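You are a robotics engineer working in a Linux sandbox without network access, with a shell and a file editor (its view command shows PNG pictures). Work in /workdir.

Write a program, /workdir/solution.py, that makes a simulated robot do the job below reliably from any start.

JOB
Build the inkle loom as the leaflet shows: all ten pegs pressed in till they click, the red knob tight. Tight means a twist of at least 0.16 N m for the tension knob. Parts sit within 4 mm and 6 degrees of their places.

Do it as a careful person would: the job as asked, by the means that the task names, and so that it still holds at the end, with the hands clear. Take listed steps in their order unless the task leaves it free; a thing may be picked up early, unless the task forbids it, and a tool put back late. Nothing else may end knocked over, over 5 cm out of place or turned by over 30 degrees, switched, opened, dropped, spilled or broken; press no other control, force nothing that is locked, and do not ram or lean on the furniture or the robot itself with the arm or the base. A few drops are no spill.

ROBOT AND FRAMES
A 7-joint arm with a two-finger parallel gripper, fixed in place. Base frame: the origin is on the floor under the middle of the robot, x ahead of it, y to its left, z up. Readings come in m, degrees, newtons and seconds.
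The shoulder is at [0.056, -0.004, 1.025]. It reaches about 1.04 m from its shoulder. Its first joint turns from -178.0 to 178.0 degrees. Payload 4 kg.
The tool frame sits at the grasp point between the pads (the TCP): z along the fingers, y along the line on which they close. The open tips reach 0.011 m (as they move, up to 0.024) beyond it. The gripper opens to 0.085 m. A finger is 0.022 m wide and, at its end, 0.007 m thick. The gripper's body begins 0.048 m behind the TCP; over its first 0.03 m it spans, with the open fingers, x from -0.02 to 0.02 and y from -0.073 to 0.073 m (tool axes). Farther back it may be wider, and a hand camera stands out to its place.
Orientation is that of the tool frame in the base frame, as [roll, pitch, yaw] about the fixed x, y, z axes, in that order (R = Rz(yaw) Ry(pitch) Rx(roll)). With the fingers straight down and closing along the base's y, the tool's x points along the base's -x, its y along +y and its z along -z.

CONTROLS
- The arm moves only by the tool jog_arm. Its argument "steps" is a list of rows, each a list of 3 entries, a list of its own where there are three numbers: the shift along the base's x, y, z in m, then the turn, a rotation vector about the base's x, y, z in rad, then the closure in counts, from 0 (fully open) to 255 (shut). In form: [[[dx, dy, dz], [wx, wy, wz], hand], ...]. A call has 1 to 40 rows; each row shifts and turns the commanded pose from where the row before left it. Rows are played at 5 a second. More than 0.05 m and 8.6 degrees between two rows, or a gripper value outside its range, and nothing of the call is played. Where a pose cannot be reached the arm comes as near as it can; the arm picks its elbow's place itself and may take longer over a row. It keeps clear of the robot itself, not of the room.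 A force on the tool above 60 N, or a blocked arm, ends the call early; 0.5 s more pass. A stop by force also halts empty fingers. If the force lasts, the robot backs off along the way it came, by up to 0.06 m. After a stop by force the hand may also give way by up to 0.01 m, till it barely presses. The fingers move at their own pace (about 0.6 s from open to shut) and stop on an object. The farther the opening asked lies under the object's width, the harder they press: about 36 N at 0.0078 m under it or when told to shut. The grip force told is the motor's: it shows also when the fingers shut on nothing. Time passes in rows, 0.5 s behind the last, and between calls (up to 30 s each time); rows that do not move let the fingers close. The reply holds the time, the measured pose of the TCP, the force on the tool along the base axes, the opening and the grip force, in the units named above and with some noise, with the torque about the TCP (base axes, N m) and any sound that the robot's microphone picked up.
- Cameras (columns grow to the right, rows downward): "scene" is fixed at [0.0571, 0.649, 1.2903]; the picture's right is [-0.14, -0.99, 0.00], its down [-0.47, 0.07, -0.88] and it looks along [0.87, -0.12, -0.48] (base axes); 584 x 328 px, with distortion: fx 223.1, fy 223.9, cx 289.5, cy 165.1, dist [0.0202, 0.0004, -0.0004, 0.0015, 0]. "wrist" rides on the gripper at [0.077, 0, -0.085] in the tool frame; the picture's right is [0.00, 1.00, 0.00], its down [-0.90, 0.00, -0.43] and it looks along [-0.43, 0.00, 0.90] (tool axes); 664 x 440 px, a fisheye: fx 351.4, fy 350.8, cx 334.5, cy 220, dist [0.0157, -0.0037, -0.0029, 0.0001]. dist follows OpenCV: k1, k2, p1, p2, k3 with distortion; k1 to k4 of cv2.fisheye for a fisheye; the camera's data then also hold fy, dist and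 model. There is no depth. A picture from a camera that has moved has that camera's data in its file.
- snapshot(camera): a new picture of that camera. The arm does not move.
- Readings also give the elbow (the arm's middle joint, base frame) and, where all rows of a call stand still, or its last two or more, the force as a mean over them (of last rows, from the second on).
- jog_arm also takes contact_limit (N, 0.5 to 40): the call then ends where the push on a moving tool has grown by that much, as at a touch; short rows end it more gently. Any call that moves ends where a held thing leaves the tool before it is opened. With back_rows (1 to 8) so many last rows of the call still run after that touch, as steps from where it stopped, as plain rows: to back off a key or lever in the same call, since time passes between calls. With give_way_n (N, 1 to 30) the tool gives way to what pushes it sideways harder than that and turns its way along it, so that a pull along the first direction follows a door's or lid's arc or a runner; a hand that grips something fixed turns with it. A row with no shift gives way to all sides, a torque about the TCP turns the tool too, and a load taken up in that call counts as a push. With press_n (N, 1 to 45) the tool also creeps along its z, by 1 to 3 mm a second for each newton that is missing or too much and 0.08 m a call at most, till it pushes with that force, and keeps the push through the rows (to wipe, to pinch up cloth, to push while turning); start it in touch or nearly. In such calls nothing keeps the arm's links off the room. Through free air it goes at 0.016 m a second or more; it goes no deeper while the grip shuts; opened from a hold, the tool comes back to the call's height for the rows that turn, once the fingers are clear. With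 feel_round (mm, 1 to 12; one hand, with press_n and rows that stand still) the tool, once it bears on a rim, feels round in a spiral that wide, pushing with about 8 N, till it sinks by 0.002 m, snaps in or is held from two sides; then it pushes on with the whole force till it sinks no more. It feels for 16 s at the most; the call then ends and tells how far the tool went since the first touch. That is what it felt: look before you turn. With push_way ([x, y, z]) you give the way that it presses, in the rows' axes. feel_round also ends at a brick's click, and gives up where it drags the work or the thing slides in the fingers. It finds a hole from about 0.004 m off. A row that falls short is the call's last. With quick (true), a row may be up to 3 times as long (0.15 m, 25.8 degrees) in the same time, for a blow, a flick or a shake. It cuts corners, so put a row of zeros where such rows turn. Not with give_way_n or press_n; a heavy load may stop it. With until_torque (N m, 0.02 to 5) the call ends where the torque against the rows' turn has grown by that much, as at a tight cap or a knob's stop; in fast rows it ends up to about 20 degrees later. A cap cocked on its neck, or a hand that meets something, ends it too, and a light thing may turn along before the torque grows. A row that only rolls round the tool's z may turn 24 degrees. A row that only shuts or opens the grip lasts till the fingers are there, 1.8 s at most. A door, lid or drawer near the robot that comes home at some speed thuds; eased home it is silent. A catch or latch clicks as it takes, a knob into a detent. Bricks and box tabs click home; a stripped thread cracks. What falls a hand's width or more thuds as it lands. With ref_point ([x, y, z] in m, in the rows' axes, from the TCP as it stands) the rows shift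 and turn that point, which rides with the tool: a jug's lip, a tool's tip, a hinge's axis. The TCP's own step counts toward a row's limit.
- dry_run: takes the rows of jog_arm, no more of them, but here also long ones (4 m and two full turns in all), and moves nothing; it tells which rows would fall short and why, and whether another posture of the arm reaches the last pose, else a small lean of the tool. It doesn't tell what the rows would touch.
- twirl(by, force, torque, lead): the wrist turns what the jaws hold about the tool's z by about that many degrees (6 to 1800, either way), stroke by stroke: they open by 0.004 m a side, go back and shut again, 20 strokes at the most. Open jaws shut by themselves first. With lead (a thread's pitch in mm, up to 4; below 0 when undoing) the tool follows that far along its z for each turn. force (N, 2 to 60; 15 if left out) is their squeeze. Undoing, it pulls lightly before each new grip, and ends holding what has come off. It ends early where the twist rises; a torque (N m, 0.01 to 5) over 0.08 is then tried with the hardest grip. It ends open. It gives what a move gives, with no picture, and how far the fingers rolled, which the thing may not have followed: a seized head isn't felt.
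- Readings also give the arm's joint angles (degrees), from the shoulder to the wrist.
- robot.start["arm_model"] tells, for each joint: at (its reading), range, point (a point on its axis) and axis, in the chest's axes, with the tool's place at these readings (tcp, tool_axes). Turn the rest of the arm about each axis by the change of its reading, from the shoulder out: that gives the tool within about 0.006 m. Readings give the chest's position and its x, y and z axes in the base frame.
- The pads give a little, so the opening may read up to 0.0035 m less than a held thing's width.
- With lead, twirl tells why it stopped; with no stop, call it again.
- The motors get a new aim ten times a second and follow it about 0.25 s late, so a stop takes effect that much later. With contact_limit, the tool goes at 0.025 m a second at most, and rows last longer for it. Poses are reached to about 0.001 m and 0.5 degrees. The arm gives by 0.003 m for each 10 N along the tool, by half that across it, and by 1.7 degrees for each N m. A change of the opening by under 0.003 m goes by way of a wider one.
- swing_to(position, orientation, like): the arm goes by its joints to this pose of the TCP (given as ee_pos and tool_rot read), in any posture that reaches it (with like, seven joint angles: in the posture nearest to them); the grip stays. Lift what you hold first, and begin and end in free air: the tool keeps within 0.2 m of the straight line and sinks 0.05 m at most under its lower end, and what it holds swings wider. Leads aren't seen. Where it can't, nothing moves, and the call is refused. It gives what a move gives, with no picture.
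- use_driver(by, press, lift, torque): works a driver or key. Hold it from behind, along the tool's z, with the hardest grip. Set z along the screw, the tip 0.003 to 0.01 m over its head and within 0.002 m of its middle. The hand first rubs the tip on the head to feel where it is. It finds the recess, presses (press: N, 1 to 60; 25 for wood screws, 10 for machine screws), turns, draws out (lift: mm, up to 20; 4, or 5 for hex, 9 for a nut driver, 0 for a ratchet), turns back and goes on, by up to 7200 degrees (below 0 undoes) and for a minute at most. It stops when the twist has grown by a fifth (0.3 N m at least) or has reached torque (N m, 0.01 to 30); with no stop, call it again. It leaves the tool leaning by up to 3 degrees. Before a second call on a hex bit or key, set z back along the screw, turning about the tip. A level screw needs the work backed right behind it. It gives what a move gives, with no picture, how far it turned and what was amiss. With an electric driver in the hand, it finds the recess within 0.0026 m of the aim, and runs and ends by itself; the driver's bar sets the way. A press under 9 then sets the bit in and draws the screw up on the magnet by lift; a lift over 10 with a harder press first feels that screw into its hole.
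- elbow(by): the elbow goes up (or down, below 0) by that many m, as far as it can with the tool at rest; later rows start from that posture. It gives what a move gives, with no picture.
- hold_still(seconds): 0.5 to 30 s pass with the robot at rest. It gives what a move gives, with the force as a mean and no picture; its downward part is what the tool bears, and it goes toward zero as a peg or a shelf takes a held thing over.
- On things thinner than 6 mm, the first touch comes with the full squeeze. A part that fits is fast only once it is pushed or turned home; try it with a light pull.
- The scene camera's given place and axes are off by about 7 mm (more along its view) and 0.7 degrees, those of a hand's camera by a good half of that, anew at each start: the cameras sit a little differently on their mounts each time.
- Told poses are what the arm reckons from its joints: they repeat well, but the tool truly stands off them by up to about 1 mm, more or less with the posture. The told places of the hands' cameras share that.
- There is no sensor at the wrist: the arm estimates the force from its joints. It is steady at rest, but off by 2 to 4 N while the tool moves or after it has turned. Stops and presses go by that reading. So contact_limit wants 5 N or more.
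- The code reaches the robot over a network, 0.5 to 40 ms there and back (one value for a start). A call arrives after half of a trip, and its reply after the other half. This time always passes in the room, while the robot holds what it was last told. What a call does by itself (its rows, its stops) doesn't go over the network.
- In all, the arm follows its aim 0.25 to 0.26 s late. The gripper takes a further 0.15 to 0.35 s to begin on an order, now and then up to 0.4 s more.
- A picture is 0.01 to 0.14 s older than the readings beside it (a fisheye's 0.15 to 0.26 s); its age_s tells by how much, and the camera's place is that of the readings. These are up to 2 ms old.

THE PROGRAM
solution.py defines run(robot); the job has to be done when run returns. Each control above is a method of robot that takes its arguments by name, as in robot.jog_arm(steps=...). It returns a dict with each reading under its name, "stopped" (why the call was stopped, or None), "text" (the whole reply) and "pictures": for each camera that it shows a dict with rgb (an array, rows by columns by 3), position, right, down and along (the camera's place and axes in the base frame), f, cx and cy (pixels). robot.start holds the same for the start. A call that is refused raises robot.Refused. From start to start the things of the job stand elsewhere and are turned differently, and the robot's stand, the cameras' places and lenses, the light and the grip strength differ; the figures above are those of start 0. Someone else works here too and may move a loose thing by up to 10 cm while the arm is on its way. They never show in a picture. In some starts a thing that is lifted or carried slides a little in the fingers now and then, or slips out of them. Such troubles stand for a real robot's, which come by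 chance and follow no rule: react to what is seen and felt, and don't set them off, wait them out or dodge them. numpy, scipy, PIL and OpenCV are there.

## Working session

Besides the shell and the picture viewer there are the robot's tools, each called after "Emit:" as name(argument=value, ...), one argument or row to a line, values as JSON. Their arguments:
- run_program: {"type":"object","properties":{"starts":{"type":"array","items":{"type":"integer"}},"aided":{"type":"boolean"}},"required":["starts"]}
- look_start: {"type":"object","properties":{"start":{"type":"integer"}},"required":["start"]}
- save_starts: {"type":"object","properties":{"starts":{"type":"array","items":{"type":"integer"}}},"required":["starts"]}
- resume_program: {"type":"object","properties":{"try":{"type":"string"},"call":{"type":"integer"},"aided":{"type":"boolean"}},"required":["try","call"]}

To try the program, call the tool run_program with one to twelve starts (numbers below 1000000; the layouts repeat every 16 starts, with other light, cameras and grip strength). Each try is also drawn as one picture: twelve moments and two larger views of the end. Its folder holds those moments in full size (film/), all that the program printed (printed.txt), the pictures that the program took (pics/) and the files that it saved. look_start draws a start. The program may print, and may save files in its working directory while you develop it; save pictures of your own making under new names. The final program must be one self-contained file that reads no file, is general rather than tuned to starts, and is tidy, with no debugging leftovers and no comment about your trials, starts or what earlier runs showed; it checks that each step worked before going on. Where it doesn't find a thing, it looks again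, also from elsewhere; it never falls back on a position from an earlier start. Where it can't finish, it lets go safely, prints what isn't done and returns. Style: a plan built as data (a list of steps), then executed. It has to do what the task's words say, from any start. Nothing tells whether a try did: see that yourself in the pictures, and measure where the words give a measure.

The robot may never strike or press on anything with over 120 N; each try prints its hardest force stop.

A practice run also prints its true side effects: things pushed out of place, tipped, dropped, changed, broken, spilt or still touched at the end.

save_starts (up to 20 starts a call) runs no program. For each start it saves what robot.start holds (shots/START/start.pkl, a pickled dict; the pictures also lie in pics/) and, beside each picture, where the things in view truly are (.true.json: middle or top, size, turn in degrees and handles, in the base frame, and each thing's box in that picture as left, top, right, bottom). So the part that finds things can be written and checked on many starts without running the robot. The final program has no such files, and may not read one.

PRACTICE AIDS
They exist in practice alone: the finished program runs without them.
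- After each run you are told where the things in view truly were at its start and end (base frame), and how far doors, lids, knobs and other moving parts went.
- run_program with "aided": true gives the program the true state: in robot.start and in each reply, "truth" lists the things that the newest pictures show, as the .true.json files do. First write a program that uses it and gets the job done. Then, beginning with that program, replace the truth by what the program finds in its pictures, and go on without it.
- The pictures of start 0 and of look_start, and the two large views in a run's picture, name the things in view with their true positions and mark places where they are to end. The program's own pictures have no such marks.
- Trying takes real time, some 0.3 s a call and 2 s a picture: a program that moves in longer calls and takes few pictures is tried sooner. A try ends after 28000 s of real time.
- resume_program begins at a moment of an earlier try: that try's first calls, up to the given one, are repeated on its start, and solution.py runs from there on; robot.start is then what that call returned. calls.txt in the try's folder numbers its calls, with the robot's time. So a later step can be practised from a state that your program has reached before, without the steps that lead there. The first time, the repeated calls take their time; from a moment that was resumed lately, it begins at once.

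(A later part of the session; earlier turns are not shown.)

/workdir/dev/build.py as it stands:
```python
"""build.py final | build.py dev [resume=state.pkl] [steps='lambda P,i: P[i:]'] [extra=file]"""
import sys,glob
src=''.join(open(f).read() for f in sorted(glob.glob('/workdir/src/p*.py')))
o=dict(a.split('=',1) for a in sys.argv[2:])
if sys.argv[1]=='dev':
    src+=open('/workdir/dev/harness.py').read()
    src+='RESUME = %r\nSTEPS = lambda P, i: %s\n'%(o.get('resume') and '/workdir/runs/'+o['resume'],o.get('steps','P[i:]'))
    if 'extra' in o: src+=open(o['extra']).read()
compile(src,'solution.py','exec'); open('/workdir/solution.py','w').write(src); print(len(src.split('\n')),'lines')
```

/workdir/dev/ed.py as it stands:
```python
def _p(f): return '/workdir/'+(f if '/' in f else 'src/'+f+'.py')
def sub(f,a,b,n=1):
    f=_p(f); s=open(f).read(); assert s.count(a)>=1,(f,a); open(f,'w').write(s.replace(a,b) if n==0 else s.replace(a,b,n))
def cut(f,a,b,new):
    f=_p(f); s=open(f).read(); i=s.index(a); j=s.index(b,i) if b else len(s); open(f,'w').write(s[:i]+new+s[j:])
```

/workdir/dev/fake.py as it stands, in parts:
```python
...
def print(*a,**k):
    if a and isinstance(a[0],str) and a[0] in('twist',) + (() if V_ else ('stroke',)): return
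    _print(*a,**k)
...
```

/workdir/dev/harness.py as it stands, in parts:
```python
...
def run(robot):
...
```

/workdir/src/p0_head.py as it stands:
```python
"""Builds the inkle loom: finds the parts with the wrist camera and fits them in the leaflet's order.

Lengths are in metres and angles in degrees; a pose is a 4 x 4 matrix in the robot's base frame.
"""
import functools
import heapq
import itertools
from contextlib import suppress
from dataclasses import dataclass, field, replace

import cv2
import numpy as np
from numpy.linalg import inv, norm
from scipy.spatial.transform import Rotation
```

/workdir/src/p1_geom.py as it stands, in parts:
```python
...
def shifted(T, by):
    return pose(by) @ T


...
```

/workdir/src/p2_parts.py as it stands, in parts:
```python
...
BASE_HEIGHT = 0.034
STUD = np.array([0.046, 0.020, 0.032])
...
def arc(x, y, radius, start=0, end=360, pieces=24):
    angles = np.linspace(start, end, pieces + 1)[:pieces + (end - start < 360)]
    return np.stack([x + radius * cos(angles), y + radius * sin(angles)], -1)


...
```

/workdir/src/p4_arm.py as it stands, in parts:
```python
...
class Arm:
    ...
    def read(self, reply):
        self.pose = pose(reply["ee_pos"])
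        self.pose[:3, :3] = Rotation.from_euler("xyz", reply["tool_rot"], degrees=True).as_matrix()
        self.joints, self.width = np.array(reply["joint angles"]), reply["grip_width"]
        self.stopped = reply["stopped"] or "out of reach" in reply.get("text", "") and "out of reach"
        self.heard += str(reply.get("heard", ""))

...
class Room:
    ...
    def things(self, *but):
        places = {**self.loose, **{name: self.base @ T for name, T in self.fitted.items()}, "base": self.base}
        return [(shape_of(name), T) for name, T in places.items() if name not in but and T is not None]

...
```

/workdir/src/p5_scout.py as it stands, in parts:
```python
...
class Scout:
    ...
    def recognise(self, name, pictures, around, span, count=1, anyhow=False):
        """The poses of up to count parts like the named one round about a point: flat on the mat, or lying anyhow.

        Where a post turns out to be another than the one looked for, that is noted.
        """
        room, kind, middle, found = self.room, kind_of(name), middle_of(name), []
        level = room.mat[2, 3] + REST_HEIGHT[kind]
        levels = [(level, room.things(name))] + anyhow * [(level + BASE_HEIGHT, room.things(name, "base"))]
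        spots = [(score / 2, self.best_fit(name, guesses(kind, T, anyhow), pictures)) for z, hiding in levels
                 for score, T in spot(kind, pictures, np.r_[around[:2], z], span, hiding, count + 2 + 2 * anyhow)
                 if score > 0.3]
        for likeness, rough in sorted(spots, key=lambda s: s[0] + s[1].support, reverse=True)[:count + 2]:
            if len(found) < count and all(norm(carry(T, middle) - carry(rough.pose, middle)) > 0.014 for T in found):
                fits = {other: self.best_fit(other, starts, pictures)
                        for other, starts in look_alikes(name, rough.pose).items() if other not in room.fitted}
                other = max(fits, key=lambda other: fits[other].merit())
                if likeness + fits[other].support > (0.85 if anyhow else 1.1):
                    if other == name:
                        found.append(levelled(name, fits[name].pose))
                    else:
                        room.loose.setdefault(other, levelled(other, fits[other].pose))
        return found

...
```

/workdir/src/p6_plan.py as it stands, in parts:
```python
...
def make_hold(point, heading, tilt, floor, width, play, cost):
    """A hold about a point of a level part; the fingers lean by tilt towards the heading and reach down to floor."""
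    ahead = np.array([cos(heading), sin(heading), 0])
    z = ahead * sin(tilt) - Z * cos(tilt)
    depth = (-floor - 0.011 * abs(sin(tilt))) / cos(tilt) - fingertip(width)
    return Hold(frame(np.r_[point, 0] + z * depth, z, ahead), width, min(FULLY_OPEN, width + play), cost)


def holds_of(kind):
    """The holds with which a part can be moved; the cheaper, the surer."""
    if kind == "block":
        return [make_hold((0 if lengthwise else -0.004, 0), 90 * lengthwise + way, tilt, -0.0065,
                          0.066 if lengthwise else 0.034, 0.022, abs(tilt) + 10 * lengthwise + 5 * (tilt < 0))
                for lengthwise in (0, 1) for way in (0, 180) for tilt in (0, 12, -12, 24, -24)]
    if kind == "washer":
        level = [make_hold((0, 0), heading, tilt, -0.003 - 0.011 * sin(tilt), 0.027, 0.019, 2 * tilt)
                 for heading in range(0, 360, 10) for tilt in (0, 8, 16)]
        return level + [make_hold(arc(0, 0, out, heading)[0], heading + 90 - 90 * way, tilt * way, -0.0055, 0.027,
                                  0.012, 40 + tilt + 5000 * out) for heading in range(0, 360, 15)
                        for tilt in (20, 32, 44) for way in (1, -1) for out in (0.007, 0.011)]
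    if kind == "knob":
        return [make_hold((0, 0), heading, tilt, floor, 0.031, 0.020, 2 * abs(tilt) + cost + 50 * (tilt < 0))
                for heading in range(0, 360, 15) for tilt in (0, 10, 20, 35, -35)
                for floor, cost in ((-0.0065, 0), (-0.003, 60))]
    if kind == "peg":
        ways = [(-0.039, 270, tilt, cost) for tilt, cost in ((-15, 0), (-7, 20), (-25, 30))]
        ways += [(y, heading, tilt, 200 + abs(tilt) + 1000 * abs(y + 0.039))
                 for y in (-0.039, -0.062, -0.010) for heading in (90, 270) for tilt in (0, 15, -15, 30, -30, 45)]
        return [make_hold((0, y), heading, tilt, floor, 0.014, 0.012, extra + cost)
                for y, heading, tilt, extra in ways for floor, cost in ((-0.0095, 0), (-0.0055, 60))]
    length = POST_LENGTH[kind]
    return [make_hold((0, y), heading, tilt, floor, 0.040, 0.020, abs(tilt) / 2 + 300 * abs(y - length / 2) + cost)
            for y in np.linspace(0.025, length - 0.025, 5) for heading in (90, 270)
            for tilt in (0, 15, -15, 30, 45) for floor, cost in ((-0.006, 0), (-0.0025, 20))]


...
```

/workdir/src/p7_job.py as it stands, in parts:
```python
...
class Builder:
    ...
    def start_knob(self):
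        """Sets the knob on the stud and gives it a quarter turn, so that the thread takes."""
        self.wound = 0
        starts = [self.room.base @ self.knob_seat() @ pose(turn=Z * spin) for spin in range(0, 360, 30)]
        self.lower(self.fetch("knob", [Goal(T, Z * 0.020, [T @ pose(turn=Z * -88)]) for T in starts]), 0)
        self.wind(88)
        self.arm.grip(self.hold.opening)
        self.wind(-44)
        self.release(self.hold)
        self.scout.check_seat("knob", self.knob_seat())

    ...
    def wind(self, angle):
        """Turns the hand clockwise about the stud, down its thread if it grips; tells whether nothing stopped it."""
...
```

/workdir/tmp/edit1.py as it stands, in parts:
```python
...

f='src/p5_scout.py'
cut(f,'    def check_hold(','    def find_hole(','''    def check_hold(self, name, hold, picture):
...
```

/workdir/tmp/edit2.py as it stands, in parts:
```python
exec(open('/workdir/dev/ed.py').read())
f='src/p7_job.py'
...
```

```bash
cd /workdir && cat dev/restate.py; sed -n 21,34p src/p2_parts.py; cat src/p3_vision.py
```

```text
"""restate.py run/state_A.pkl CALL [step]: the same beliefs, for resuming at another call with an empty hand"""
import pickle,sys,os
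p='/workdir/runs/'+sys.argv[1]; st=pickle.load(open(p,'rb')); st.pop('aim'); st['held']=None
if len(sys.argv)>3: st['step']=int(sys.argv[3])
pickle.dump(st,open(os.path.dirname(p)+'/state_%s.pkl'%sys.argv[2],'wb'))
def rectangle(x0, x1, y0, y1):
    return np.array([(x0, y0), (x1, y0), (x1, y1), (x0, y1)])


def arc(x, y, radius, start=0, end=360, pieces=24):
    angles = np.linspace(start, end, pieces + 1)[:pieces + (end - start < 360)]
    return np.stack([x + radius * cos(angles), y + radius * sin(angles)], -1)


def box_points(low, high, pitch):
    """Points spread over the faces of a box."""
    axes = [np.linspace(a, b, int(np.ceil((b - a) / pitch)) + 1) for a, b in zip(low, high)]
    points = np.stack(np.meshgrid(*axes), -1).reshape(-1, 3)
    return points[(np.isclose(points, low) | np.isclose(points, high)).any(-1)]

# ---------------------------------------------------------------- seeing

# Logarithms of red over green, blue over green and green, all against the mat's colour; then their spreads.
COLOURS = {
    "mat": ((0.0, 0.0, -0.1), (0.10, 0.10, 0.8)),
    "table": ((0.31, 0.22, 0.2), (0.07, 0.06, 0.6)),
    "wood": ((0.46, -0.01, 0.3), (0.07, 0.06, 0.25)),
    "brown": ((0.57, 0.07, -0.55), (0.09, 0.09, 0.3)),
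    "brass": ((0.50, -0.48, 0.2), (0.14, 0.14, 0.4)),
    "red": ((1.20, 0.28, -0.5), (0.28, 0.12, 0.5)),
    "dark": ((0.35, 0.10, -1.7), (0.40, 0.40, 0.4)),
}


def resample(image, pixels):
    pixels = np.asarray(pixels, np.float32)
    return cv2.remap(image, pixels[..., 0], pixels[..., 1], cv2.INTER_LINEAR)


def greenish(rgb):
    """Which pixels may be of the mat, under warm light as under cool."""
    red, green, blue = np.moveaxis(rgb + 4, -1, 0)
    return (green ** 2 > 1.27 * red * blue) & (1.07 * green > np.maximum(red, 1.1 * blue)) & (green > 44)


class Camera:
    """What is learnt about the wrist camera: how it really sits on its mount and how it shows the mat."""

    def __init__(self):
        self.correction = np.eye(4)
        self.green = None


class Picture:
    def __init__(self, data, tool, width, camera):
        self.rgb = cv2.GaussianBlur(np.asarray(data["rgb"], np.float32), (0, 0), 0.6)
        self.told = frame(data["position"], np.array(data["along"]), np.array(data["right"]))
        self.focus, self.centre = np.array([data["f"], data["fy"]]), np.array([data["cx"], data["cy"]])
        self.bend = np.r_[data["dist"][::-1], 1]
        self.tool, self.width, self.camera = tool, width, camera
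        self.classes = None
        self.mask_fingers()

    @property
    def pose(self):
        return self.told @ self.camera.correction

    def lens(self, points):
        """The pixels of points given in the camera's frame."""
        off = norm(points[..., :2], axis=-1, keepdims=True) + 1e-12
        angle = np.arctan2(off, points[..., 2:])
        radius = angle * np.polyval(self.bend, np.minimum(angle, 1.3) ** 2)
        return points[..., :2] / off * radius * self.focus + self.centre

    def project(self, points):
        return self.lens(carry(inv(self.pose), points))

    def shows(self, point):
        return resample(self.free, self.project(point)[None, None]).min() > 0.9

    def mask_fingers(self):
        self.free = np.zeros(self.rgb.shape[:2], np.float32)
        self.free[2:-2, 2:-2] = 1
        for low, high in finger_boxes(self.width):
            pixels = self.project(carry(self.tool, box_points(low - 0.0007, high + 0.0007, 0.01)))
            cv2.fillConvexPoly(self.free, cv2.convexHull(pixels.round().astype(np.int32)), 0)

    def colour(self, name):
        """For each pixel, how likely it is to be of a colour."""
        if self.classes is None:
            green = greenish(self.rgb) & (self.free > 0)
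            if green.sum() > 8000 or self.camera.green is None:
                self.camera.green = np.median(self.rgb[green], 0) if green.any() else np.full(3, 128.0)
            logs = np.log((self.rgb + 4) / (self.camera.green + 4))
            tone = np.stack([logs[..., 0] - logs[..., 1], logs[..., 2] - logs[..., 1], logs[..., 1]], -1)
            odds, burnt = {}, self.rgb[..., 0] > 249
            for kind, (mean, spread) in COLOURS.items():
                off = (tone - mean) / spread
                off[..., 0] = np.where(burnt & (off[..., 0] < 0), off[..., 0] / 4, off[..., 0])
                odds[kind] = (1 + (off ** 2).sum(-1) / 4) ** -4
            odds["mat"] *= ~burnt
            total = sum(odds.values()) + 0.002
            self.classes = {kind: np.float32(value / total) for kind, value in odds.items()}
            self.classes["hole"] = self.classes["dark"] + self.classes["brown"]
        return self.classes[name]

    def match(self, shape, T, reach, others=()):
        """Finds the picture's edges near those of a shape at T.

        Gives the edge points in the shape's frame, their image normals, the pixels found and their weights.
        """
        eye = self.pose[:3, 3]
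        rows = shape.seen_from(carry(inv(T), eye))
        points = carry(T, rows[:, :3])
        pixels = self.project(points)
        along = self.project(points + rows[:, 3:6] @ T[:3, :3].T * 1e-4) - pixels
        normals = unit(along) @ [[0, 1], [-1, 0]] * np.where(rows[:, 8:9] < 0, -1, 1)
        shown = np.ones(len(rows), bool)
        for other, place in others:
            shown &= ~other.hides(carry(inv(place), eye), carry(inv(place), points), -0.001)
        if len(rows):
            shown &= resample(self.free, pixels[:, None] + normals[:, None] * [[-1.5], [0], [1.5]]).min(-1) > 0.99
        rows, pixels, normals = rows[shown], pixels[shown], normals[shown]
        if len(rows) < 6:
            return np.zeros((0, 3)), np.zeros((0, 2)), np.zeros((0, 2)), np.zeros(0)
        steps = np.arange(-reach - 4, reach + 4.1, 0.5)
        lines = pixels[:, None] + normals[:, None] * steps[:, None]
        aside = normals[:, None, ::-1] * (0.8, -0.8)
        profile = (resample(self.rgb, lines + aside) + resample(self.rgb, lines - aside)) / 2
        change, steps = profile[:, 2:] - profile[:, :-2], steps[1:-1]
        strength = norm(change, axis=-1) * np.sqrt(150 / (profile[:, 1:-1].mean(-1) + 20)).clip(1, 1.7)
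        strength[(rows[:, 12:] > 0) & (change.sum(-1) > 0)] = 0
        index = np.arange(len(rows))
        grid = np.stack(np.meshgrid(*[np.arange(-reach, reach + 0.1, 1)] * 2), -1).reshape(-1, 2)
        grid = grid[norm(grid, axis=-1) <= reach]
        slots = np.round((grid @ normals.T - steps[0]) * 2).astype(int)
        support = (strength / (strength + 25))[index, slots].mean(-1) - 0.02 * (norm(grid, axis=-1) / (reach + 1)) ** 2
        expected = normals @ grid[support.argmax()]
        peaks = np.zeros_like(strength)
        middle = strength[:, 1:-1]
        peaks[:, 1:-1] = middle * (middle >= strength[:, :-2]) * (middle > strength[:, 2:])
        best = (peaks * np.exp(-0.5 * ((steps - expected[:, None]) / min(2.5, 1.2 + reach / 4)) ** 2)).argmax(-1)
        best = best.clip(1, len(steps) - 2)
        before, top, after = (strength[index, best + k] for k in (-1, 0, 1))
        found = steps[best] + 0.25 * (after - before) / np.maximum(2 * top - before - after, 1e-3)
        weights = np.clip((peaks[index, best] - 4) / 20, 0, 1) * (np.abs(found - expected) < 4)
        return rows[:, :3], normals, pixels + normals * found[:, None], weights

    def misfit(self, T, points, normals, pixels):
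        """Pixel distances of matched points, with their slopes by the shape's pose and by the camera's."""
        relative = inv(self.pose) @ T
        seen = carry(relative, points)
        here = self.lens(seen)
        slope = np.stack([((self.lens(seen + 1e-5 * axis) - here) * normals).sum(-1) / 1e-5 for axis in np.eye(3)], -1)
        own = slope @ relative[:3, :3]
        return (((here - pixels) * normals).sum(-1), np.c_[own, np.radians(np.cross(points, own))],
                -np.c_[slope, np.radians(np.cross(seen, slope))])


@dataclass
class Fit:
    pose: np.ndarray
    support: float
    count: int

    def merit(self):
        """Edges that were found speak for the pose, and those that were not against it."""
        return self.count * (self.support - 0.5)


def fit(shape, start, pictures, slack, reaches=(8, 4, 2, 1), others=(), about=np.eye(4), calibrate=False):
    """Moves a shape from start till its edges lie on those of the pictures.

    slack is how far it is expected to move along and round the axes of about, a frame fixed in the shape. With
    calibrate, the camera's place on its mount is found along with it.
    """
    T, camera = start.copy(), pictures[0].camera
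    sway = np.eye(12)
    sway[:3, :3] = sway[3:6, 3:6] = about[:3, :3].T
    sway[:3, 3:6] = about[:3, :3].T @ np.radians(np.cross(np.eye(3), about[:3, 3])).T
    sway /= np.r_[slack, np.multiply((0.004,) * 3 + (0.5,) * 3, 1 if calibrate else 1e-6)][:, None]
    stiffness = sway.T @ sway
    if shape.round_about is not None:
        stiffness[3 + shape.round_about, 3 + shape.round_about] += 1e6
    errors = weights = np.zeros(0)
    for reach in reaches:
        matches = [picture.match(shape, T, reach, others) for picture in pictures]
        weights = np.concatenate([match[3] for match in matches])
        for width in (reach + 2, reach / 2 + 1, reach / 4 + 0.5, reach / 8 + 0.4):
            parts = [picture.misfit(T, *match[:3]) for picture, match in zip(pictures, matches)]
            errors = np.concatenate([part[0] for part in parts])
            slopes = np.vstack([np.c_[part[1], part[2]] for part in parts])
            trust = weights / (1 + (errors / width) ** 2) ** 2 * 0.3
            moved = inv(start) @ T
            drift = np.r_[moved[:3, 3], turn_between(np.eye(4), moved), np.zeros(6)]
            step = -np.linalg.solve(slopes.T * trust @ slopes + stiffness,
                                    slopes.T * trust @ errors + stiffness @ drift)
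            T = T @ pose(step[:3], step[3:6])
            if calibrate:
                camera.correction = camera.correction @ pose(step[6:9], step[9:])
    nearest = min(norm(picture.pose[:3, 3] - T[:3, 3]) for picture in pictures)
    on_edge = np.minimum(1, 3 * weights) * (np.abs(errors) < max(1.2, shape.rough * pictures[0].focus[0] / nearest))
    return Fit(T, on_edge.sum() / max(len(on_edge), 1), len(on_edge))


def knob_spin(picture, T):
    """How the knob at T is turned, up to whole lobes; read off the part of its rim that has no wall behind it."""
    angles = np.arange(0, 360, 30 / KNOB_LOBES)
    out = np.c_[cos(angles), sin(angles), 0 * angles]
    rings = out * np.arange(0.013, 0.018, 0.0004)[:, None, None] + Z * 0.008
    redness = (np.log(resample(picture.rgb, picture.project(carry(T, rings))) + 4) @ (1, -2, 1)).mean(0)
    ripple = redness - np.mean([np.roll(redness, k) for k in range(-6, 6)], 0)
    clear = np.clip(0.5 - 4 * (unit(carry(inv(T), picture.pose[:3, 3]) - rings.mean(0)) * out).sum(-1), 0, 1)
    return np.angle((clear * ripple) @ np.exp(1j * KNOB_LOBES * np.radians(angles)), deg=True) / KNOB_LOBES


def make_patterns():
    """How each part looks from above: the height of its top over its origin, and patches of colour with weights."""
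    patterns = {
        "base": (0, [(rectangle(-0.175, 0.175, -0.05, 0.05), "wood", 0.8)]
                 + [(rectangle(x - 0.018, x + 0.018, 0.014, 0.026), "hole", 0.1) for x in MORTISE_X.values()]),
        "block": (0.011, [(rectangle(-0.033, 0.033, -0.017, 0.017), "wood", 0.6),
                          (rectangle(0.017, 0.027, -0.075, -0.022), "brown", 0.4),
                          (rectangle(-0.007, 0.007, -0.003, 0.003), "hole", 0.1)]),
        "washer": (0.001, [(arc(0, 0, 0.013), "brass", 1.1)]),
        "knob": (0.004, [(arc(0, 0, 0.015), "red", 1.2)]),
        "peg": (0.002, [(rectangle(-0.006, 0.006, -0.069, 0.009), "brown", 1.1)])}
    for name, length in POST_LENGTH.items():
        holes = [(arc(0, y, 0.004), "hole", 0.1) for y in peg_holes(name)[-2:]]
        holes += [(arc(0, 0.056, 0.004), "hole", 0.1), (arc(0, 0.017, 0.005), "hole", -0.2)]
        patterns[name] = (POST_FACE, [(rectangle(-0.02, 0.02, 0, length), "wood", 0.8)] + holes)
    return patterns


PATTERNS = make_patterns()


def kernels(patches, middle, yaw, cell):
    """Filters, one for each colour, that answer to the patches and not to the same colour round about them."""
    half = int(max(norm(outline - middle, axis=-1).max() for outline, _, _ in patches) / cell) + 6
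    filters = {}
    for outline, colour, weight in patches:
        corners = (outline - middle) @ [[cos(yaw), sin(yaw)], [-sin(yaw), cos(yaw)]] / cell + half
        patch = cv2.fillConvexPoly(np.zeros((2 * half + 1,) * 2, np.float32), (corners * 16).astype(np.int32), 1, 8, 4)
        answer = patch / patch.sum()
        if colour != "hole":
            rim = cv2.dilate(patch, np.ones((7, 7))) - cv2.dilate(patch, np.ones((3, 3)))
            answer -= rim / rim.sum()
        filters[colour] = filters.get(colour, 0) + answer * weight
    return filters


def plan_view(pictures, ground, colours, others):
    """Maps of colours over points on a level, merged from the pictures that show them best, without known things."""
    maps, total = dict.fromkeys(colours, 0), 1e-3
    for picture in pictures:
        free = picture.free.copy()
        for other, place in others:
            for low, high in other.boxes:
                outline = picture.project(carry(place, box_points(low, high, 0.02)))
                cv2.fillConvexPoly(free, cv2.convexHull(outline.round().astype(np.int32)), 0)
        pixels, sight = picture.project(ground), picture.pose[:3, 3] - ground
        weight = resample(free, pixels) * np.maximum(unit(sight)[..., 2] - 0.4, 0) ** 4 / (sight ** 2).sum(-1)
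        for colour in colours:
            maps[colour] += weight * resample(picture.colour(colour), pixels)
        total += weight
    return {colour: np.float32(maps[colour] / total) for colour in colours}


def spot(name, pictures, around, span, others=(), count=3):
    """Likely poses of a part that lies flat round about a point and at its height, as (score, pose), best first."""
    top, patches = PATTERNS[name]
    cell = 0.004 if name == "base" else 0.0025
    xs, ys = (np.arange(-span, span, cell) + at for at in around[:2])
    ground = np.stack(np.broadcast_arrays(xs[None], ys[:, None], around[2] + top), -1)
    maps = plan_view(pictures, ground, {colour for _, colour, _ in patches}, others)
    outline = patches[0][0]
    middle, length = outline.mean(0), np.ptp(outline, axis=0).max()
    yaws = [0] if name in ("washer", "knob") else np.arange(0, 180 if name == "peg" else 360, min(8, 1.2 / length))
    scores = np.array([sum(cv2.filter2D(maps[colour], -1, kernel, borderType=cv2.BORDER_CONSTANT)
                           for colour, kernel in kernels(patches, middle, yaw, cell).items()) for yaw in yaws])
    best, found = scores.max(0), []
    for _ in range(count):
        row, column = np.unravel_index(best.argmax(), best.shape)
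        T = pose((xs[column], ys[row], around[2]), Z * yaws[scores[:, row, column].argmax()])
        found.append((best[row, column], T @ pose(np.r_[-middle, 0])))
        cv2.circle(best, (int(column), int(row)), int(0.025 / cell), -1, -1)
    return found
```

```bash
cd /workdir && cat > tmp/e.py <<'EOF'
exec(open('dev/ed.py').read())
sub('p7_job', '''        """Sets the knob on the stud and gives it a quarter turn, so that the thread takes."""
''', '''        """Sets the knob on the stud, circles it there so that the thread takes, and gives it a quarter turn."""
''')
sub('p7_job', '''        self.wind(88)
''', '''        centre = self.arm.aim
        self.arm.run([shifted(centre, (*arc(0, 0, 0.0015, way)[0], 0)) for way in range(0, 361, 45)] + [centre])
        self.wind(88)
''')
sub('p5_scout', '''        levels = [(level, room.things(name))] + anyhow * [(level + BASE_HEIGHT, room.things(name, "base"))]
''', '''        levels = [(level, room.things(name))] + anyhow * [(level + BASE_HEIGHT, room.things(name, "base"))]
        if anyhow and kind == "knob":
            levels.append((level + BASE_HEIGHT + STUD[2], []))
''')
EOF
python3 tmp/e.py; python3 - <<'EOF'
import numpy as np
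exec(open('/workdir/src/p0_head.py').read()+open('/workdir/src/p1_geom.py').read()+open('/workdir/src/p2_parts.py').read())
print([arc(0,0,0.0015,w)[0] for w in range(0,361,45)])
EOF
python3 dev/restate.py 052_start307/state_80.pkl 106 3; python3 dev/build.py dev resume=052_start307/state_106.pkl 'steps=P[3:4]'
```

```text
[array([0.0015, 0.    ]), array([0.00106066, 0.00106066]), array([9.18485099e-20, 1.50000000e-03]), array([-0.00106066,  0.00106066]), array([-1.5000000e-03,  1.8369702e-19]), array([-0.00106066, -0.00106066]), array([-2.7554553e-19, -1.5000000e-03]), array([ 0.00106066, -0.00106066]), array([ 1.5000000e-03, -3.6739404e-19])]
1906 lines
```

Emit:
resume_program(
  try="051_start307",
  call=106,
  aided=true,
)

```text
start 307: the program ran to its end; ended at 432 s after 131 calls; force stops 0; side effects: none; picture: runs/056_start307/film.png
truly, at the start (base frame, m): short post middle [0.6, -0.149, 0.756], turned -124.0 degrees; tall post middle [0.893, -0.153, 0.758], turned -54.0 degrees; medium post middle [0.784, -0.152, 0.758], turned -45.0 degrees; tension block middle [0.416, 0.117, 0.762], turned -31.0 degrees; brass washer middle [0.534, 0.025, 0.76], turned -45.0 degrees; warp peg middle [0.258, 0.315, 0.763], turned -45.0 degrees; warp peg middle [0.288, 0.285, 0.763], turned -45.0 degrees; warp peg middle [0.318, 0.256, 0.763], turned -45.0 degrees; warp peg middle [0.348, 0.226, 0.763], turned -45.0 degrees; warp peg middle [0.377, 0.196, 0.763], turned -45.0 degrees; warp peg middle [0.35, 0.407, 0.763], turned -45.0 degrees; warp peg middle [0.38, 0.377, 0.763], turned -45.0 degrees; warp peg middle [0.41, 0.348, 0.763], turned -45.0 degrees; warp peg middle [0.439, 0.318, 0.763], turned -45.0 degrees; warp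 peg middle [0.469, 0.288, 0.763], turned -45.0 degrees; tension knob middle [0.624, -0.058, 0.759], turned -125.0 degrees
truly, at the end (base frame, m): short post middle [0.6, -0.149, 0.756], turned -125.0 degrees; tall post middle [0.893, -0.153, 0.758], turned -54.0 degrees; medium post middle [0.784, -0.152, 0.758], turned -45.0 degrees; tension block middle [0.66, 0.098, 0.796], turned -45.0 degrees; brass washer middle [0.679, 0.12, 0.808], turned -32.0 degrees; warp peg middle [0.258, 0.315, 0.763], turned -45.0 degrees; warp peg middle [0.288, 0.285, 0.763], turned -45.0 degrees; warp peg middle [0.318, 0.256, 0.763], turned -45.0 degrees; warp peg middle [0.348, 0.226, 0.763], turned -45.0 degrees; warp peg middle [0.377, 0.196, 0.763], turned -45.0 degrees; warp peg middle [0.35, 0.407, 0.763], turned -45.0 degrees; warp peg middle [0.38, 0.377, 0.763], turned -45.0 degrees; warp peg middle [0.41, 0.348, 0.763], turned -45.0 degrees; warp peg middle [0.439, 0.318, 0.763], turned -45.0 degrees; warp peg middle [0.469, 0.288, 0.763], turned -45.0 degrees; tension knob middle [0.762, 0.193, 0.756], turned 49.0 degrees
TROUBLE c138 p9 the knob lies where it cannot be taken
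TROUBLE c162 p17 the knob lies where it cannot be taken
TROUBLE c186 p25 the knob lies where it cannot be taken
TROUBLE c210 p33 the knob lies where it cannot be taken
TROUBLE c234 p41 the knob lies where it cannot be taken
Not done: start the knob on the stud
END t 431.6 calls 237 pics 42 cpu 150
```

```bash
cd /workdir && d=$(ls -d runs/056_*); grep -v "try_route\|^    pic" $d/log.txt | cut -c1-230 | head -90
```

```text
    c107 t147.4  init<<module> n1  [400.6 564.9 907.3] F [ 1.3  0.4 -0.9] w45.5 q [ 25  55  40  52 -33  84 -38]   
STEP 3 start the knob on the stud call 107 t 147.4 cpu 0
  recognise#2 knob [1, 2] 0 of 1 cpu 0.2
  recognise#73 knob [1, 2] 1 of 1 cpu 1.9
       [65.3 14.2 37.4] sup 0.87 err [ 0.4 -0.8 -0. ] yaw 31.4/-154 tilt 92.5/90
    c115 t165.7  feel<drag n15 {'contact_limit': 9} [395.2 522.5 845.3] F [ 0.8 -0.9  1.3] w0.0 q [ 15  43  13  83 -14  46  17]   
    c116 t169.3  feel<drag n15 {'contact_limit': 15} [425.3 574.  846.1] F [-1.2 -1.6  0. ] w0.0 q [ 15  50  13  68 -14  54  15]   
    c117 t170.2  drag<fetch n2  [422.6 569.7 906.4] F [-0.5 -0.9 -0.9] w0.0 q [ 15  46  13  65 -12  61  14]   
  recognise#148 knob [3, 4] 0 of 1 cpu 2.1
  recognise#287 knob [3, 4] 1 of 1 cpu 3.8
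       [ 52.5 131.  -30.3] sup 0.77 err [ 0.3 -0.  -1.8] yaw 51.5/49 tilt 91.8/90
  recognise#341 tall post [5, 6, 7, 8, 9] 1 of 1 cpu 3.0
       [390.  -21.6 -26.5]  err [ 0.4 -0.7 -0.2] yaw -53.8/-54 tilt 0.0/0
  recognise#388 medium post [5, 6, 7, 8, 9] 1 of 1 cpu 2.8
       [312.2 -97.9 -26.7]  err [ 0.4 -0.7 -0.2] yaw -45.0/-45 tilt 0.0/0
  recognise#435 short post [5, 6, 7, 8, 9] 1 of 1 cpu 2.3
       [ 179.7 -225.2  -29. ] sup 0.90 err [ 0.1  0.1 -0.3] yaw 54.0/-125 tilt 165.4/17
  recognise#506 knob [5, 6, 7, 8, 9] 1 of 1 cpu 1.7
       [ 56.5 133.2 -31.2] sup 0.88 err [ 4.3  2.2 -2.7] yaw 50.7/49 tilt 88.3/90
  recognise#643 peg [5, 6, 7, 8, 9] 10 of 10 cpu 3.6
       [-348.2 -139.5  -22.1]  err [-0.2 -0.2 -0.2] yaw -45.3/-45 tilt 0.0/90
       [-390.7 -140.   -23.6]  err [-0.3 -0.7 -1.6] yaw -45.2/-45 tilt 0.0/90
       [-306.1 -139.8  -22.4]  err [ 0.1 -1.3 -0.5] yaw -45.1/-45 tilt 0.0/90
       [-222.2 -139.7  -22.4]  err [-0.1 -0.5 -0.6] yaw -45.2/-45 tilt 0.0/90
       [-264.2 -139.8  -22.7]  err [-0.5 -1.3 -0.8] yaw -45.0/-45 tilt 0.0/90
       [-348.2   -9.3  -22. ]  err [-0.2 -0.1 -0.1] yaw -44.1/-45 tilt 0.0/90
       [-390.1   -9.6  -21.9]  err [ 0.3 -0.4  0.1] yaw -44.2/-45 tilt 0.0/90
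       [-306.2   -9.4  -22.4]  err [ 0.  -1.  -0.6] yaw -44.2/-45 tilt 0.0/90
       [-222.2   -9.2  -22.5]  err [-0.1 -0.1 -0.7] yaw -45.0/-45 tilt 0.0/90
       [-264.3   -9.3  -22.5]  err [ 0.3 -0.2 -0.7] yaw -45.0/-45 tilt 0.0/90
TROUBLE c138 p9 the knob lies where it cannot be taken
start the knob on the stud: the knob lies where it cannot be taken
  fit#645 refit base [10] sup 0.99 n515 moved [-0.5  0.4  0.3] [-0. -0.  0.] at [349.6 544.7 784.8] yaw -45.00
  recognise#718 knob [11, 12] 0 of 1 cpu 2.0
  recognise#857 knob [11, 12] 1 of 1 cpu 3.6
       [ 53.4 129.9 -30.1] sup 0.73 err [ 0.7 -0.7 -1.3] yaw 50.2/49 tilt 90.8/90
  recognise#911 tall post [13, 14, 15, 16, 17] 1 of 1 cpu 2.8
       [390.3 -21.6 -26.8]  err [ 0.4 -0.2  0.1] yaw -53.7/-54 tilt 0.0/0
  recognise#958 medium post [13, 14, 15, 16, 17] 1 of 1 cpu 2.5
       [312.4 -98.  -26.5]  err [ 0.2 -0.2  0.3] yaw -44.9/-45 tilt 0.0/0
  recognise#1005 short post [13, 14, 15, 16, 17] 1 of 1 cpu 2.3
       [ 180.3 -226.7  -30.2] sup 0.98 err [ 0.3 -1.  -1.4] yaw -124.6/-125 tilt 15.4/17
  recognise#1076 knob [13, 14, 15, 16, 17] 1 of 1 cpu 1.7
       [ 52.9 130.4 -30.6] sup 0.94 err [ 0.3 -0.2 -1.8] yaw 54.5/49 tilt 92.7/90
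  recognise#1213 peg [13, 14, 15, 16, 17] 10 of 10 cpu 3.7
       [-389.3 -139.8  -21.6]  err [ 0.6 -0.3  0.1] yaw -45.0/-45 tilt 0.0/90
       [-221.6 -140.   -22.6]  err [ 0.  -0.5 -0.8] yaw -44.9/-45 tilt 0.0/90
       [-347.4 -140.1  -21.6]  err [ 0.1 -0.5  0.2] yaw -44.9/-45 tilt 0.0/90
       [-305.5 -139.9  -21.5]  err [ 0.3 -1.1  0.2] yaw -44.7/-45 tilt 0.0/90
       [-263.6 -139.9  -21.5]  err [-0.2 -1.1  0.3] yaw -45.0/-45 tilt 0.0/90
       [-389.4   -9.9  -21.9]  err [ 0.6 -0.4 -0.1] yaw -45.0/-45 tilt 0.0/90
       [-263.7   -9.7  -21.4]  err [ 0.4 -0.3  0.3] yaw -45.1/-45 tilt 0.0/90
       [-305.5   -9.8  -21.7]  err [ 0.3 -1.1  0. ] yaw -45.0/-45 tilt 0.0/90
       [-347.5   -9.5  -21.7]  err [ 0.  -0.1  0. ] yaw -44.9/-45 tilt 0.0/90
       [-221.8   -9.2  -23. ]  err [-0.2  0.2 -1.3] yaw -44.8/-45 tilt 0.0/90
TROUBLE c162 p17 the knob lies where it cannot be taken
start the knob on the stud: the knob lies where it cannot be taken
  fit#1215 refit base [18] sup 1.00 n515 moved [ 0.2 -0.1  0.4] [-0. -0.  0.] at [349.9 544.5 784.8] yaw -44.99
  recognise#1288 knob [19, 20] 1 of 1 cpu 2.1
       [ 53.3 130.  -30.9] sup 0.80 err [ 0.8 -0.7 -2. ] yaw 51.2/49 tilt 91.4/90
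  recognise#1342 tall post [21, 22, 23, 24, 25] 1 of 1 cpu 3.0
       [390.2 -21.2 -27.3]  err [ 0.4  0.2 -0.5] yaw -53.7/-54 tilt 0.0/0
  recognise#1389 medium post [21, 22, 23, 24, 25] 1 of 1 cpu 2.7
       [312.3 -98.3 -27.2]  err [ 0.3 -0.6 -0.3] yaw -45.1/-45 tilt 0.0/0
  recognise#1516 short post [21, 22, 23, 24, 25] 0 of 1 cpu 4.4
  recognise#1655 knob [21, 22, 23, 24, 25] 1 of 1 cpu 2.7
       [ 53.7 130.3 -31. ] sup 0.88 err [ 1.2 -0.4 -2.1] yaw 50.2/49 tilt 91.1/90
  recognise#1792 peg [21, 22, 23, 24, 25] 10 of 10 cpu 3.7
       [-389.9 -140.1  -22.2]  err [ 0.3 -0.8 -0.4] yaw -44.8/-45 tilt 0.0/90
       [-347.5 -140.2  -21.5]  err [ 0.3 -0.9  0.3] yaw -45.6/-45 tilt 0.0/90
       [-221.8 -139.8  -21.6]  err [ 0.1 -0.5  0.2] yaw -44.6/-45 tilt 0.0/90
       [-263.6 -139.7  -21.4]  err [ 0.  -1.1  0.4] yaw -45.0/-45 tilt 0.0/90
       [-263.6  -10.   -21.5]  err [ 0.7 -0.8  0.3] yaw -44.2/-45 tilt 0.0/90
       [-306.  -139.9  -22.4]  err [ 0.1 -1.3 -0.5] yaw -43.9/-45 tilt 0.0/90
       [-388.9   -9.6  -20.5]  err [ 1.2 -0.5  1.3] yaw -42.9/-45 tilt 0.0/90
       [-221.6   -9.8  -21.6]  err [ 0.3 -0.6  0.2] yaw -44.7/-45 tilt 0.0/90
       [-305.3  -10.   -21.1]  err [ 0.7 -1.6  0.7] yaw -44.3/-45 tilt 0.0/90
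       [-347.4   -9.6  -21.1]  err [ 0.3 -0.4  0.7] yaw -43.8/-45 tilt 0.0/90
  recognise#1933 short post [21, 22, 23, 24, 25] 1 of 1 cpu 7.2
       [ 179.9 -226.3  -29.4] sup 0.98 err [ 0.2 -0.6 -0.5] yaw -124.3/-125 tilt 16.8/17
TROUBLE c186 p25 the knob lies where it cannot be taken
start the knob on the stud: the knob lies where it cannot be taken
  fit#1935 refit base [26] sup 0.99 n520 moved [-0.2  0.1  0.3] [-0. -0. -0.] at [349.7 544.7 784.8] yaw -44.99
  recognise#2008 knob [27, 28] 1 of 1 cpu 2.1
       [ 53.1 129.9 -30.6] sup 0.81 err [ 0.5 -0.7 -1.8] yaw 51.1/49 tilt 91.3/90
  recognise#2062 tall post [29, 30, 31, 32, 33] 1 of 1 cpu 2.5
       [390.2 -21.7 -27.3]  err [ 0.2 -0.2 -0.5] yaw -53.8/-54 tilt 0.0/0
  recognise#2109 medium post [29, 30, 31, 32, 33] 1 of 1 cpu 2.6
       [312.2 -98.1 -26.6]  err [ 0.1 -0.3  0.2] yaw -44.8/-45 tilt 0.0/0
  recognise#2156 short post [29, 30, 31, 32, 33] 1 of 1 cpu 2.3
```

```bash
cd /workdir && cat > tmp/e.py <<'EOF'
exec(open('dev/ed.py').read())
sub('p6_plan', '''        return [make_hold((0, 0), heading, tilt, floor, 0.031, 0.020, 2 * abs(tilt) + cost + 50 * (tilt < 0))
                for heading in range(0, 360, 15) for tilt in (0, 10, 20, 35, -35)
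                for floor, cost in ((-0.0065, 0), (-0.003, 60))]
''', '''        steep = [make_hold(arc(0, 0, 0.011, heading)[0], heading, tilt, -0.0065, 0.031, 0.020, 150 + tilt)
                 for heading in range(0, 360, 15) for tilt in (55, 65)]
        return steep + [make_hold((0, 0), heading, tilt, floor, 0.031, 0.020, 2 * abs(tilt) + cost + 50 * (tilt < 0))
                        for heading in range(0, 360, 15) for tilt in (0, 10, 20, 35, -35)
                        for floor, cost in ((-0.0065, 0), (-0.003, 60))]
''')
EOF
python3 tmp/e.py; python3 dev/build.py dev resume=052_start307/state_106.pkl 'steps=P[3:4]'
```

```text
1908 lines
```

Emit:
resume_program(
  try="051_start307",
  call=106,
  aided=true,
)

```text
start 307: the program ran to its end; ended at 206 s after 46 calls; force stops 0; side effects: none; picture: runs/057_start307/film.png
truly, at the start (base frame, m): short post middle [0.6, -0.149, 0.756], turned -124.0 degrees; tall post middle [0.893, -0.153, 0.758], turned -54.0 degrees; medium post middle [0.784, -0.152, 0.758], turned -45.0 degrees; tension block middle [0.416, 0.117, 0.762], turned -31.0 degrees; brass washer middle [0.534, 0.025, 0.76], turned -45.0 degrees; warp peg middle [0.258, 0.315, 0.763], turned -45.0 degrees; warp peg middle [0.288, 0.285, 0.763], turned -45.0 degrees; warp peg middle [0.318, 0.256, 0.763], turned -45.0 degrees; warp peg middle [0.348, 0.226, 0.763], turned -45.0 degrees; warp peg middle [0.377, 0.196, 0.763], turned -45.0 degrees; warp peg middle [0.35, 0.407, 0.763], turned -45.0 degrees; warp peg middle [0.38, 0.377, 0.763], turned -45.0 degrees; warp peg middle [0.41, 0.348, 0.763], turned -45.0 degrees; warp peg middle [0.439, 0.318, 0.763], turned -45.0 degrees; warp peg middle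 [0.469, 0.288, 0.763], turned -45.0 degrees; tension knob middle [0.624, -0.058, 0.759], turned -125.0 degrees
truly, at the end (base frame, m): short post middle [0.6, -0.149, 0.756], turned -125.0 degrees; tall post middle [0.893, -0.153, 0.758], turned -54.0 degrees; medium post middle [0.784, -0.152, 0.758], turned -45.0 degrees; tension block middle [0.66, 0.097, 0.796], turned -45.0 degrees; brass washer middle [0.679, 0.119, 0.808], turned -32.0 degrees; warp peg middle [0.258, 0.315, 0.763], turned -45.0 degrees; warp peg middle [0.288, 0.285, 0.763], turned -45.0 degrees; warp peg middle [0.318, 0.256, 0.763], turned -45.0 degrees; warp peg middle [0.348, 0.226, 0.763], turned -45.0 degrees; warp peg middle [0.377, 0.196, 0.763], turned -45.0 degrees; warp peg middle [0.35, 0.407, 0.763], turned -45.0 degrees; warp peg middle [0.38, 0.377, 0.763], turned -45.0 degrees; warp peg middle [0.41, 0.348, 0.763], turned -45.0 degrees; warp peg middle [0.44, 0.318, 0.763], turned -45.0 degrees; warp peg middle [0.469, 0.288, 0.763], turned -45.0 degrees; tension knob middle [0.679, 0.12, 0.825], turned 92.0 degrees
The loom is built.
END t 205.6 calls 152 pics 9 cpu 10
```

```bash
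cd /workdir && d=$(ls -d runs/057_*); grep -v "try_route\|^    pic" $d/log.txt | cut -c1-230 | head -70
```

```text
    c107 t147.3  init<<module> n1  [400.7 564.8 907.3] F [ 1.2  0.4 -0.9] w45.5 q [ 25  55  40  52 -33  84 -38]   
STEP 3 start the knob on the stud call 107 t 147.3 cpu 0
  recognise#2 knob [1, 2] 0 of 1 cpu 0.2
  recognise#73 knob [1, 2] 1 of 1 cpu 1.7
       [65.2 14.4 37.6] sup 0.85 err [ 0.3 -0.6  0.2] yaw 31.6/-154 tilt 92.8/90
  pick knob tilt 65 w 0.031 cost 215
  fit#77 confirm knob [1, 2, 3] sup 0.87 n312 moved [-0.1  0.4 -0.1] [ 0.2  0.1 -0. ] err [ 0.3 -0.1  0. ] yaw 31.2/-154 tilt 93.0/90
  fit#78 confirm knob [3] sup 0.92 n106 moved [0.1 0.2 0.2] [-0. -0. -0.] err [0.3 0.  0.2] yaw 31.2/-154 tilt 93.0/90
    c117 t161.7  reach<pick n2  [435.6 543.6 857.7] F [0.1 0.1 0.3] w51.2 q [ -3  58  12  56 -42  78 -36]   
    c118 t163.4  feel<reach n6 {'contact_limit': 9} [427.6 551.2 838. ] F [-1.1  1.6  1. ] w51.2 q [ -2  59  11  57 -42  76 -35]   
    c119 t165.1  grip<pick n1  [427.7 551.3 839.5] F [-0.6  1.5  0.9] w32.0 q [ -2  59  11  57 -42  76 -36]   
    c120 t166.1  pick<pick n2  [428.2 550.6 898.8] F [-0.1 -1.5  2.1] w32.0 q [ -2  55  12  54 -41  82 -40]   
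  fit#80 refit knob [4] sup 0.95 n88 moved [-0.6 -0.6 -0.4] [-0.2 -0.4 -0. ] err [-0.5 -0.6  0.1] yaw -14.7/165 tilt 0.6/5
    c124 t173.0  feel<lay_down n13 {'contact_limit': 9} [292.1 404.7 773.6] F [0.5 0.1 2.9] w32.0 q [ 94  90  67 121 -36  16 -73]   
    c125 t174.5  grip<release n1  [292.1 404.5 772.4] F [0.5 0.7 1.5] w50.7 q [ 94  90  67 121 -36  16 -73]   
    c126 t175.6  release<lay_down n2  [228.7 403.8 802.5] F [ 2.   0.7 -0.7] w50.7 q [105  89  72 121 -33  28 -76]   
  recognise#153 knob [5, 6] 1 of 1 cpu 1.9
       [ -38.1 -140.3  -25.8]  err [ 0.8 -0.4 -0.1] yaw 0.0/165 tilt 0.0/0
  pick knob tilt 0 w 0.031 cost 0
  fit#157 confirm knob [5, 6, 7] sup 0.86 n325 moved [-0.1  0.1  0.2] [-0.3 -0.2  0. ] err [ 0.4 -0.4  0.1] yaw 0.0/165 tilt 0.4/0
  fit#158 confirm knob [7] sup 0.82 n108 moved [-0.1  0.1  0. ] [-0. -0. -0.] err [ 0.3 -0.2  0.1] yaw 0.0/165 tilt 0.0/0
    c136 t187.1  reach<pick n2  [311.4 404.2 797.8] F [ 1.8 -0.3  1.8] w50.7 q [ 15  38  10 105 -10  38 -29]   
    c137 t188.8  feel<reach n6 {'contact_limit': 9} [310.5 404.3 775.7] F [-0.7 -0.1  0.1] w50.7 q [ 15  41  10 105 -11  35 -29]   
    c138 t190.4  grip<pick n1  [310.8 404.3 776.4] F [-1.3 -1.1 -0.2] w30.7 q [ 15  40  10 105 -11  35 -29]   
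    c139 t191.3  pick<pick n2  [310.8 404.3 837. ] F [-1.6  0.3 -2.3] w30.7 q [ 16  34  11 103  -9  44 -30]   
  fit#160 refit knob [8] sup 0.92 n86 moved [-0.1 -0.7  0.1] [-0.6 -1.1  0. ] err [-0.5 -0.2 -0.5] yaw 14.7/179 tilt 1.1/2
  fit#161 refit base [8] sup 0.89 n227 moved [-0.   0.4  0.4] [-0.   0.  -0.2] at [350.1 544.7 784.8] yaw -45.26
    c143 t194.8  lower<start_knob n1  [396.  565.1 848.4] F [ 0.4  0.9 -0.5] w30.7 q [ 14  54   8  57  -7  70 -22]   
    c144 t195.9  feel<lower n3 {'contact_limit': 9} [395.4 565.  841.7] F [-2.7 -3.4  2.6] w30.7 q [ 14  55   7  58  -7  69 -22]   
    c145 t198.4  start_knob<attempt n10  [395.6 565.  841.7] F [-1.8 -3.3  3.6] w30.7 q [ 14  55   7  57  -7  69 -22]   
    c146 t200.3  wind<start_knob n6 {'quick': True, 'until_torque': 0.8} [395.7 565.  841.3] F [-2.6 -1.3  1.8] w30.7 q [ 27  58  41  61 -37  72 -93]   
    c147 t201.4  grip<start_knob n1  [396.9 564.1 839.6] F [-2.1 -1.5  0.9] w50.7 q [ 27  58  41  61 -37  73 -93]   
    c148 t203.2  wind<start_knob n6 {'quick': False} [397.  565.  839.7] F [-1.7  1.  -0.6] w50.7 q [ 23  57  31  58 -28  72 -54]   
    c149 t204.0  grip<release n1  [396.7 565.1 839.4] F [-1.3  0.9 -0.6] w50.7 q [ 23  57  31  58 -28  72 -54]   
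    c150 t204.9  release<start_knob n2  [398.7 564.2 910.5] F [-2.1  1.3 -0.1] w50.7 q [ 22  53  32  52 -26  81 -56]   
  fit#163 refit base [9] sup 1.00 n467 moved [ 0.5 -0.2 -0.1] [-0.  -0.   0.1] at [350.6 544.5 784.3] yaw -45.19
  fit#164 check_seat knob [9] sup 0.89 n110 moved [-0.9  0.   0.5] [ 0.1 -0.5  0. ] err [ 0.4 -0.6 -0.6] yaw -45.2/92 tilt 0.5/0
The loom is built.
END t 205.6 calls 152 pics 9 cpu 10
MARK call 152
```

```bash
cd /workdir && awk 'length>120 {print FILENAME": "FNR}' src/p*.py; python3 dev/build.py final && cp solution.py tmp/final_058.py && cp -r src tmp/src_bak_058
```

```text
1783 lines
```

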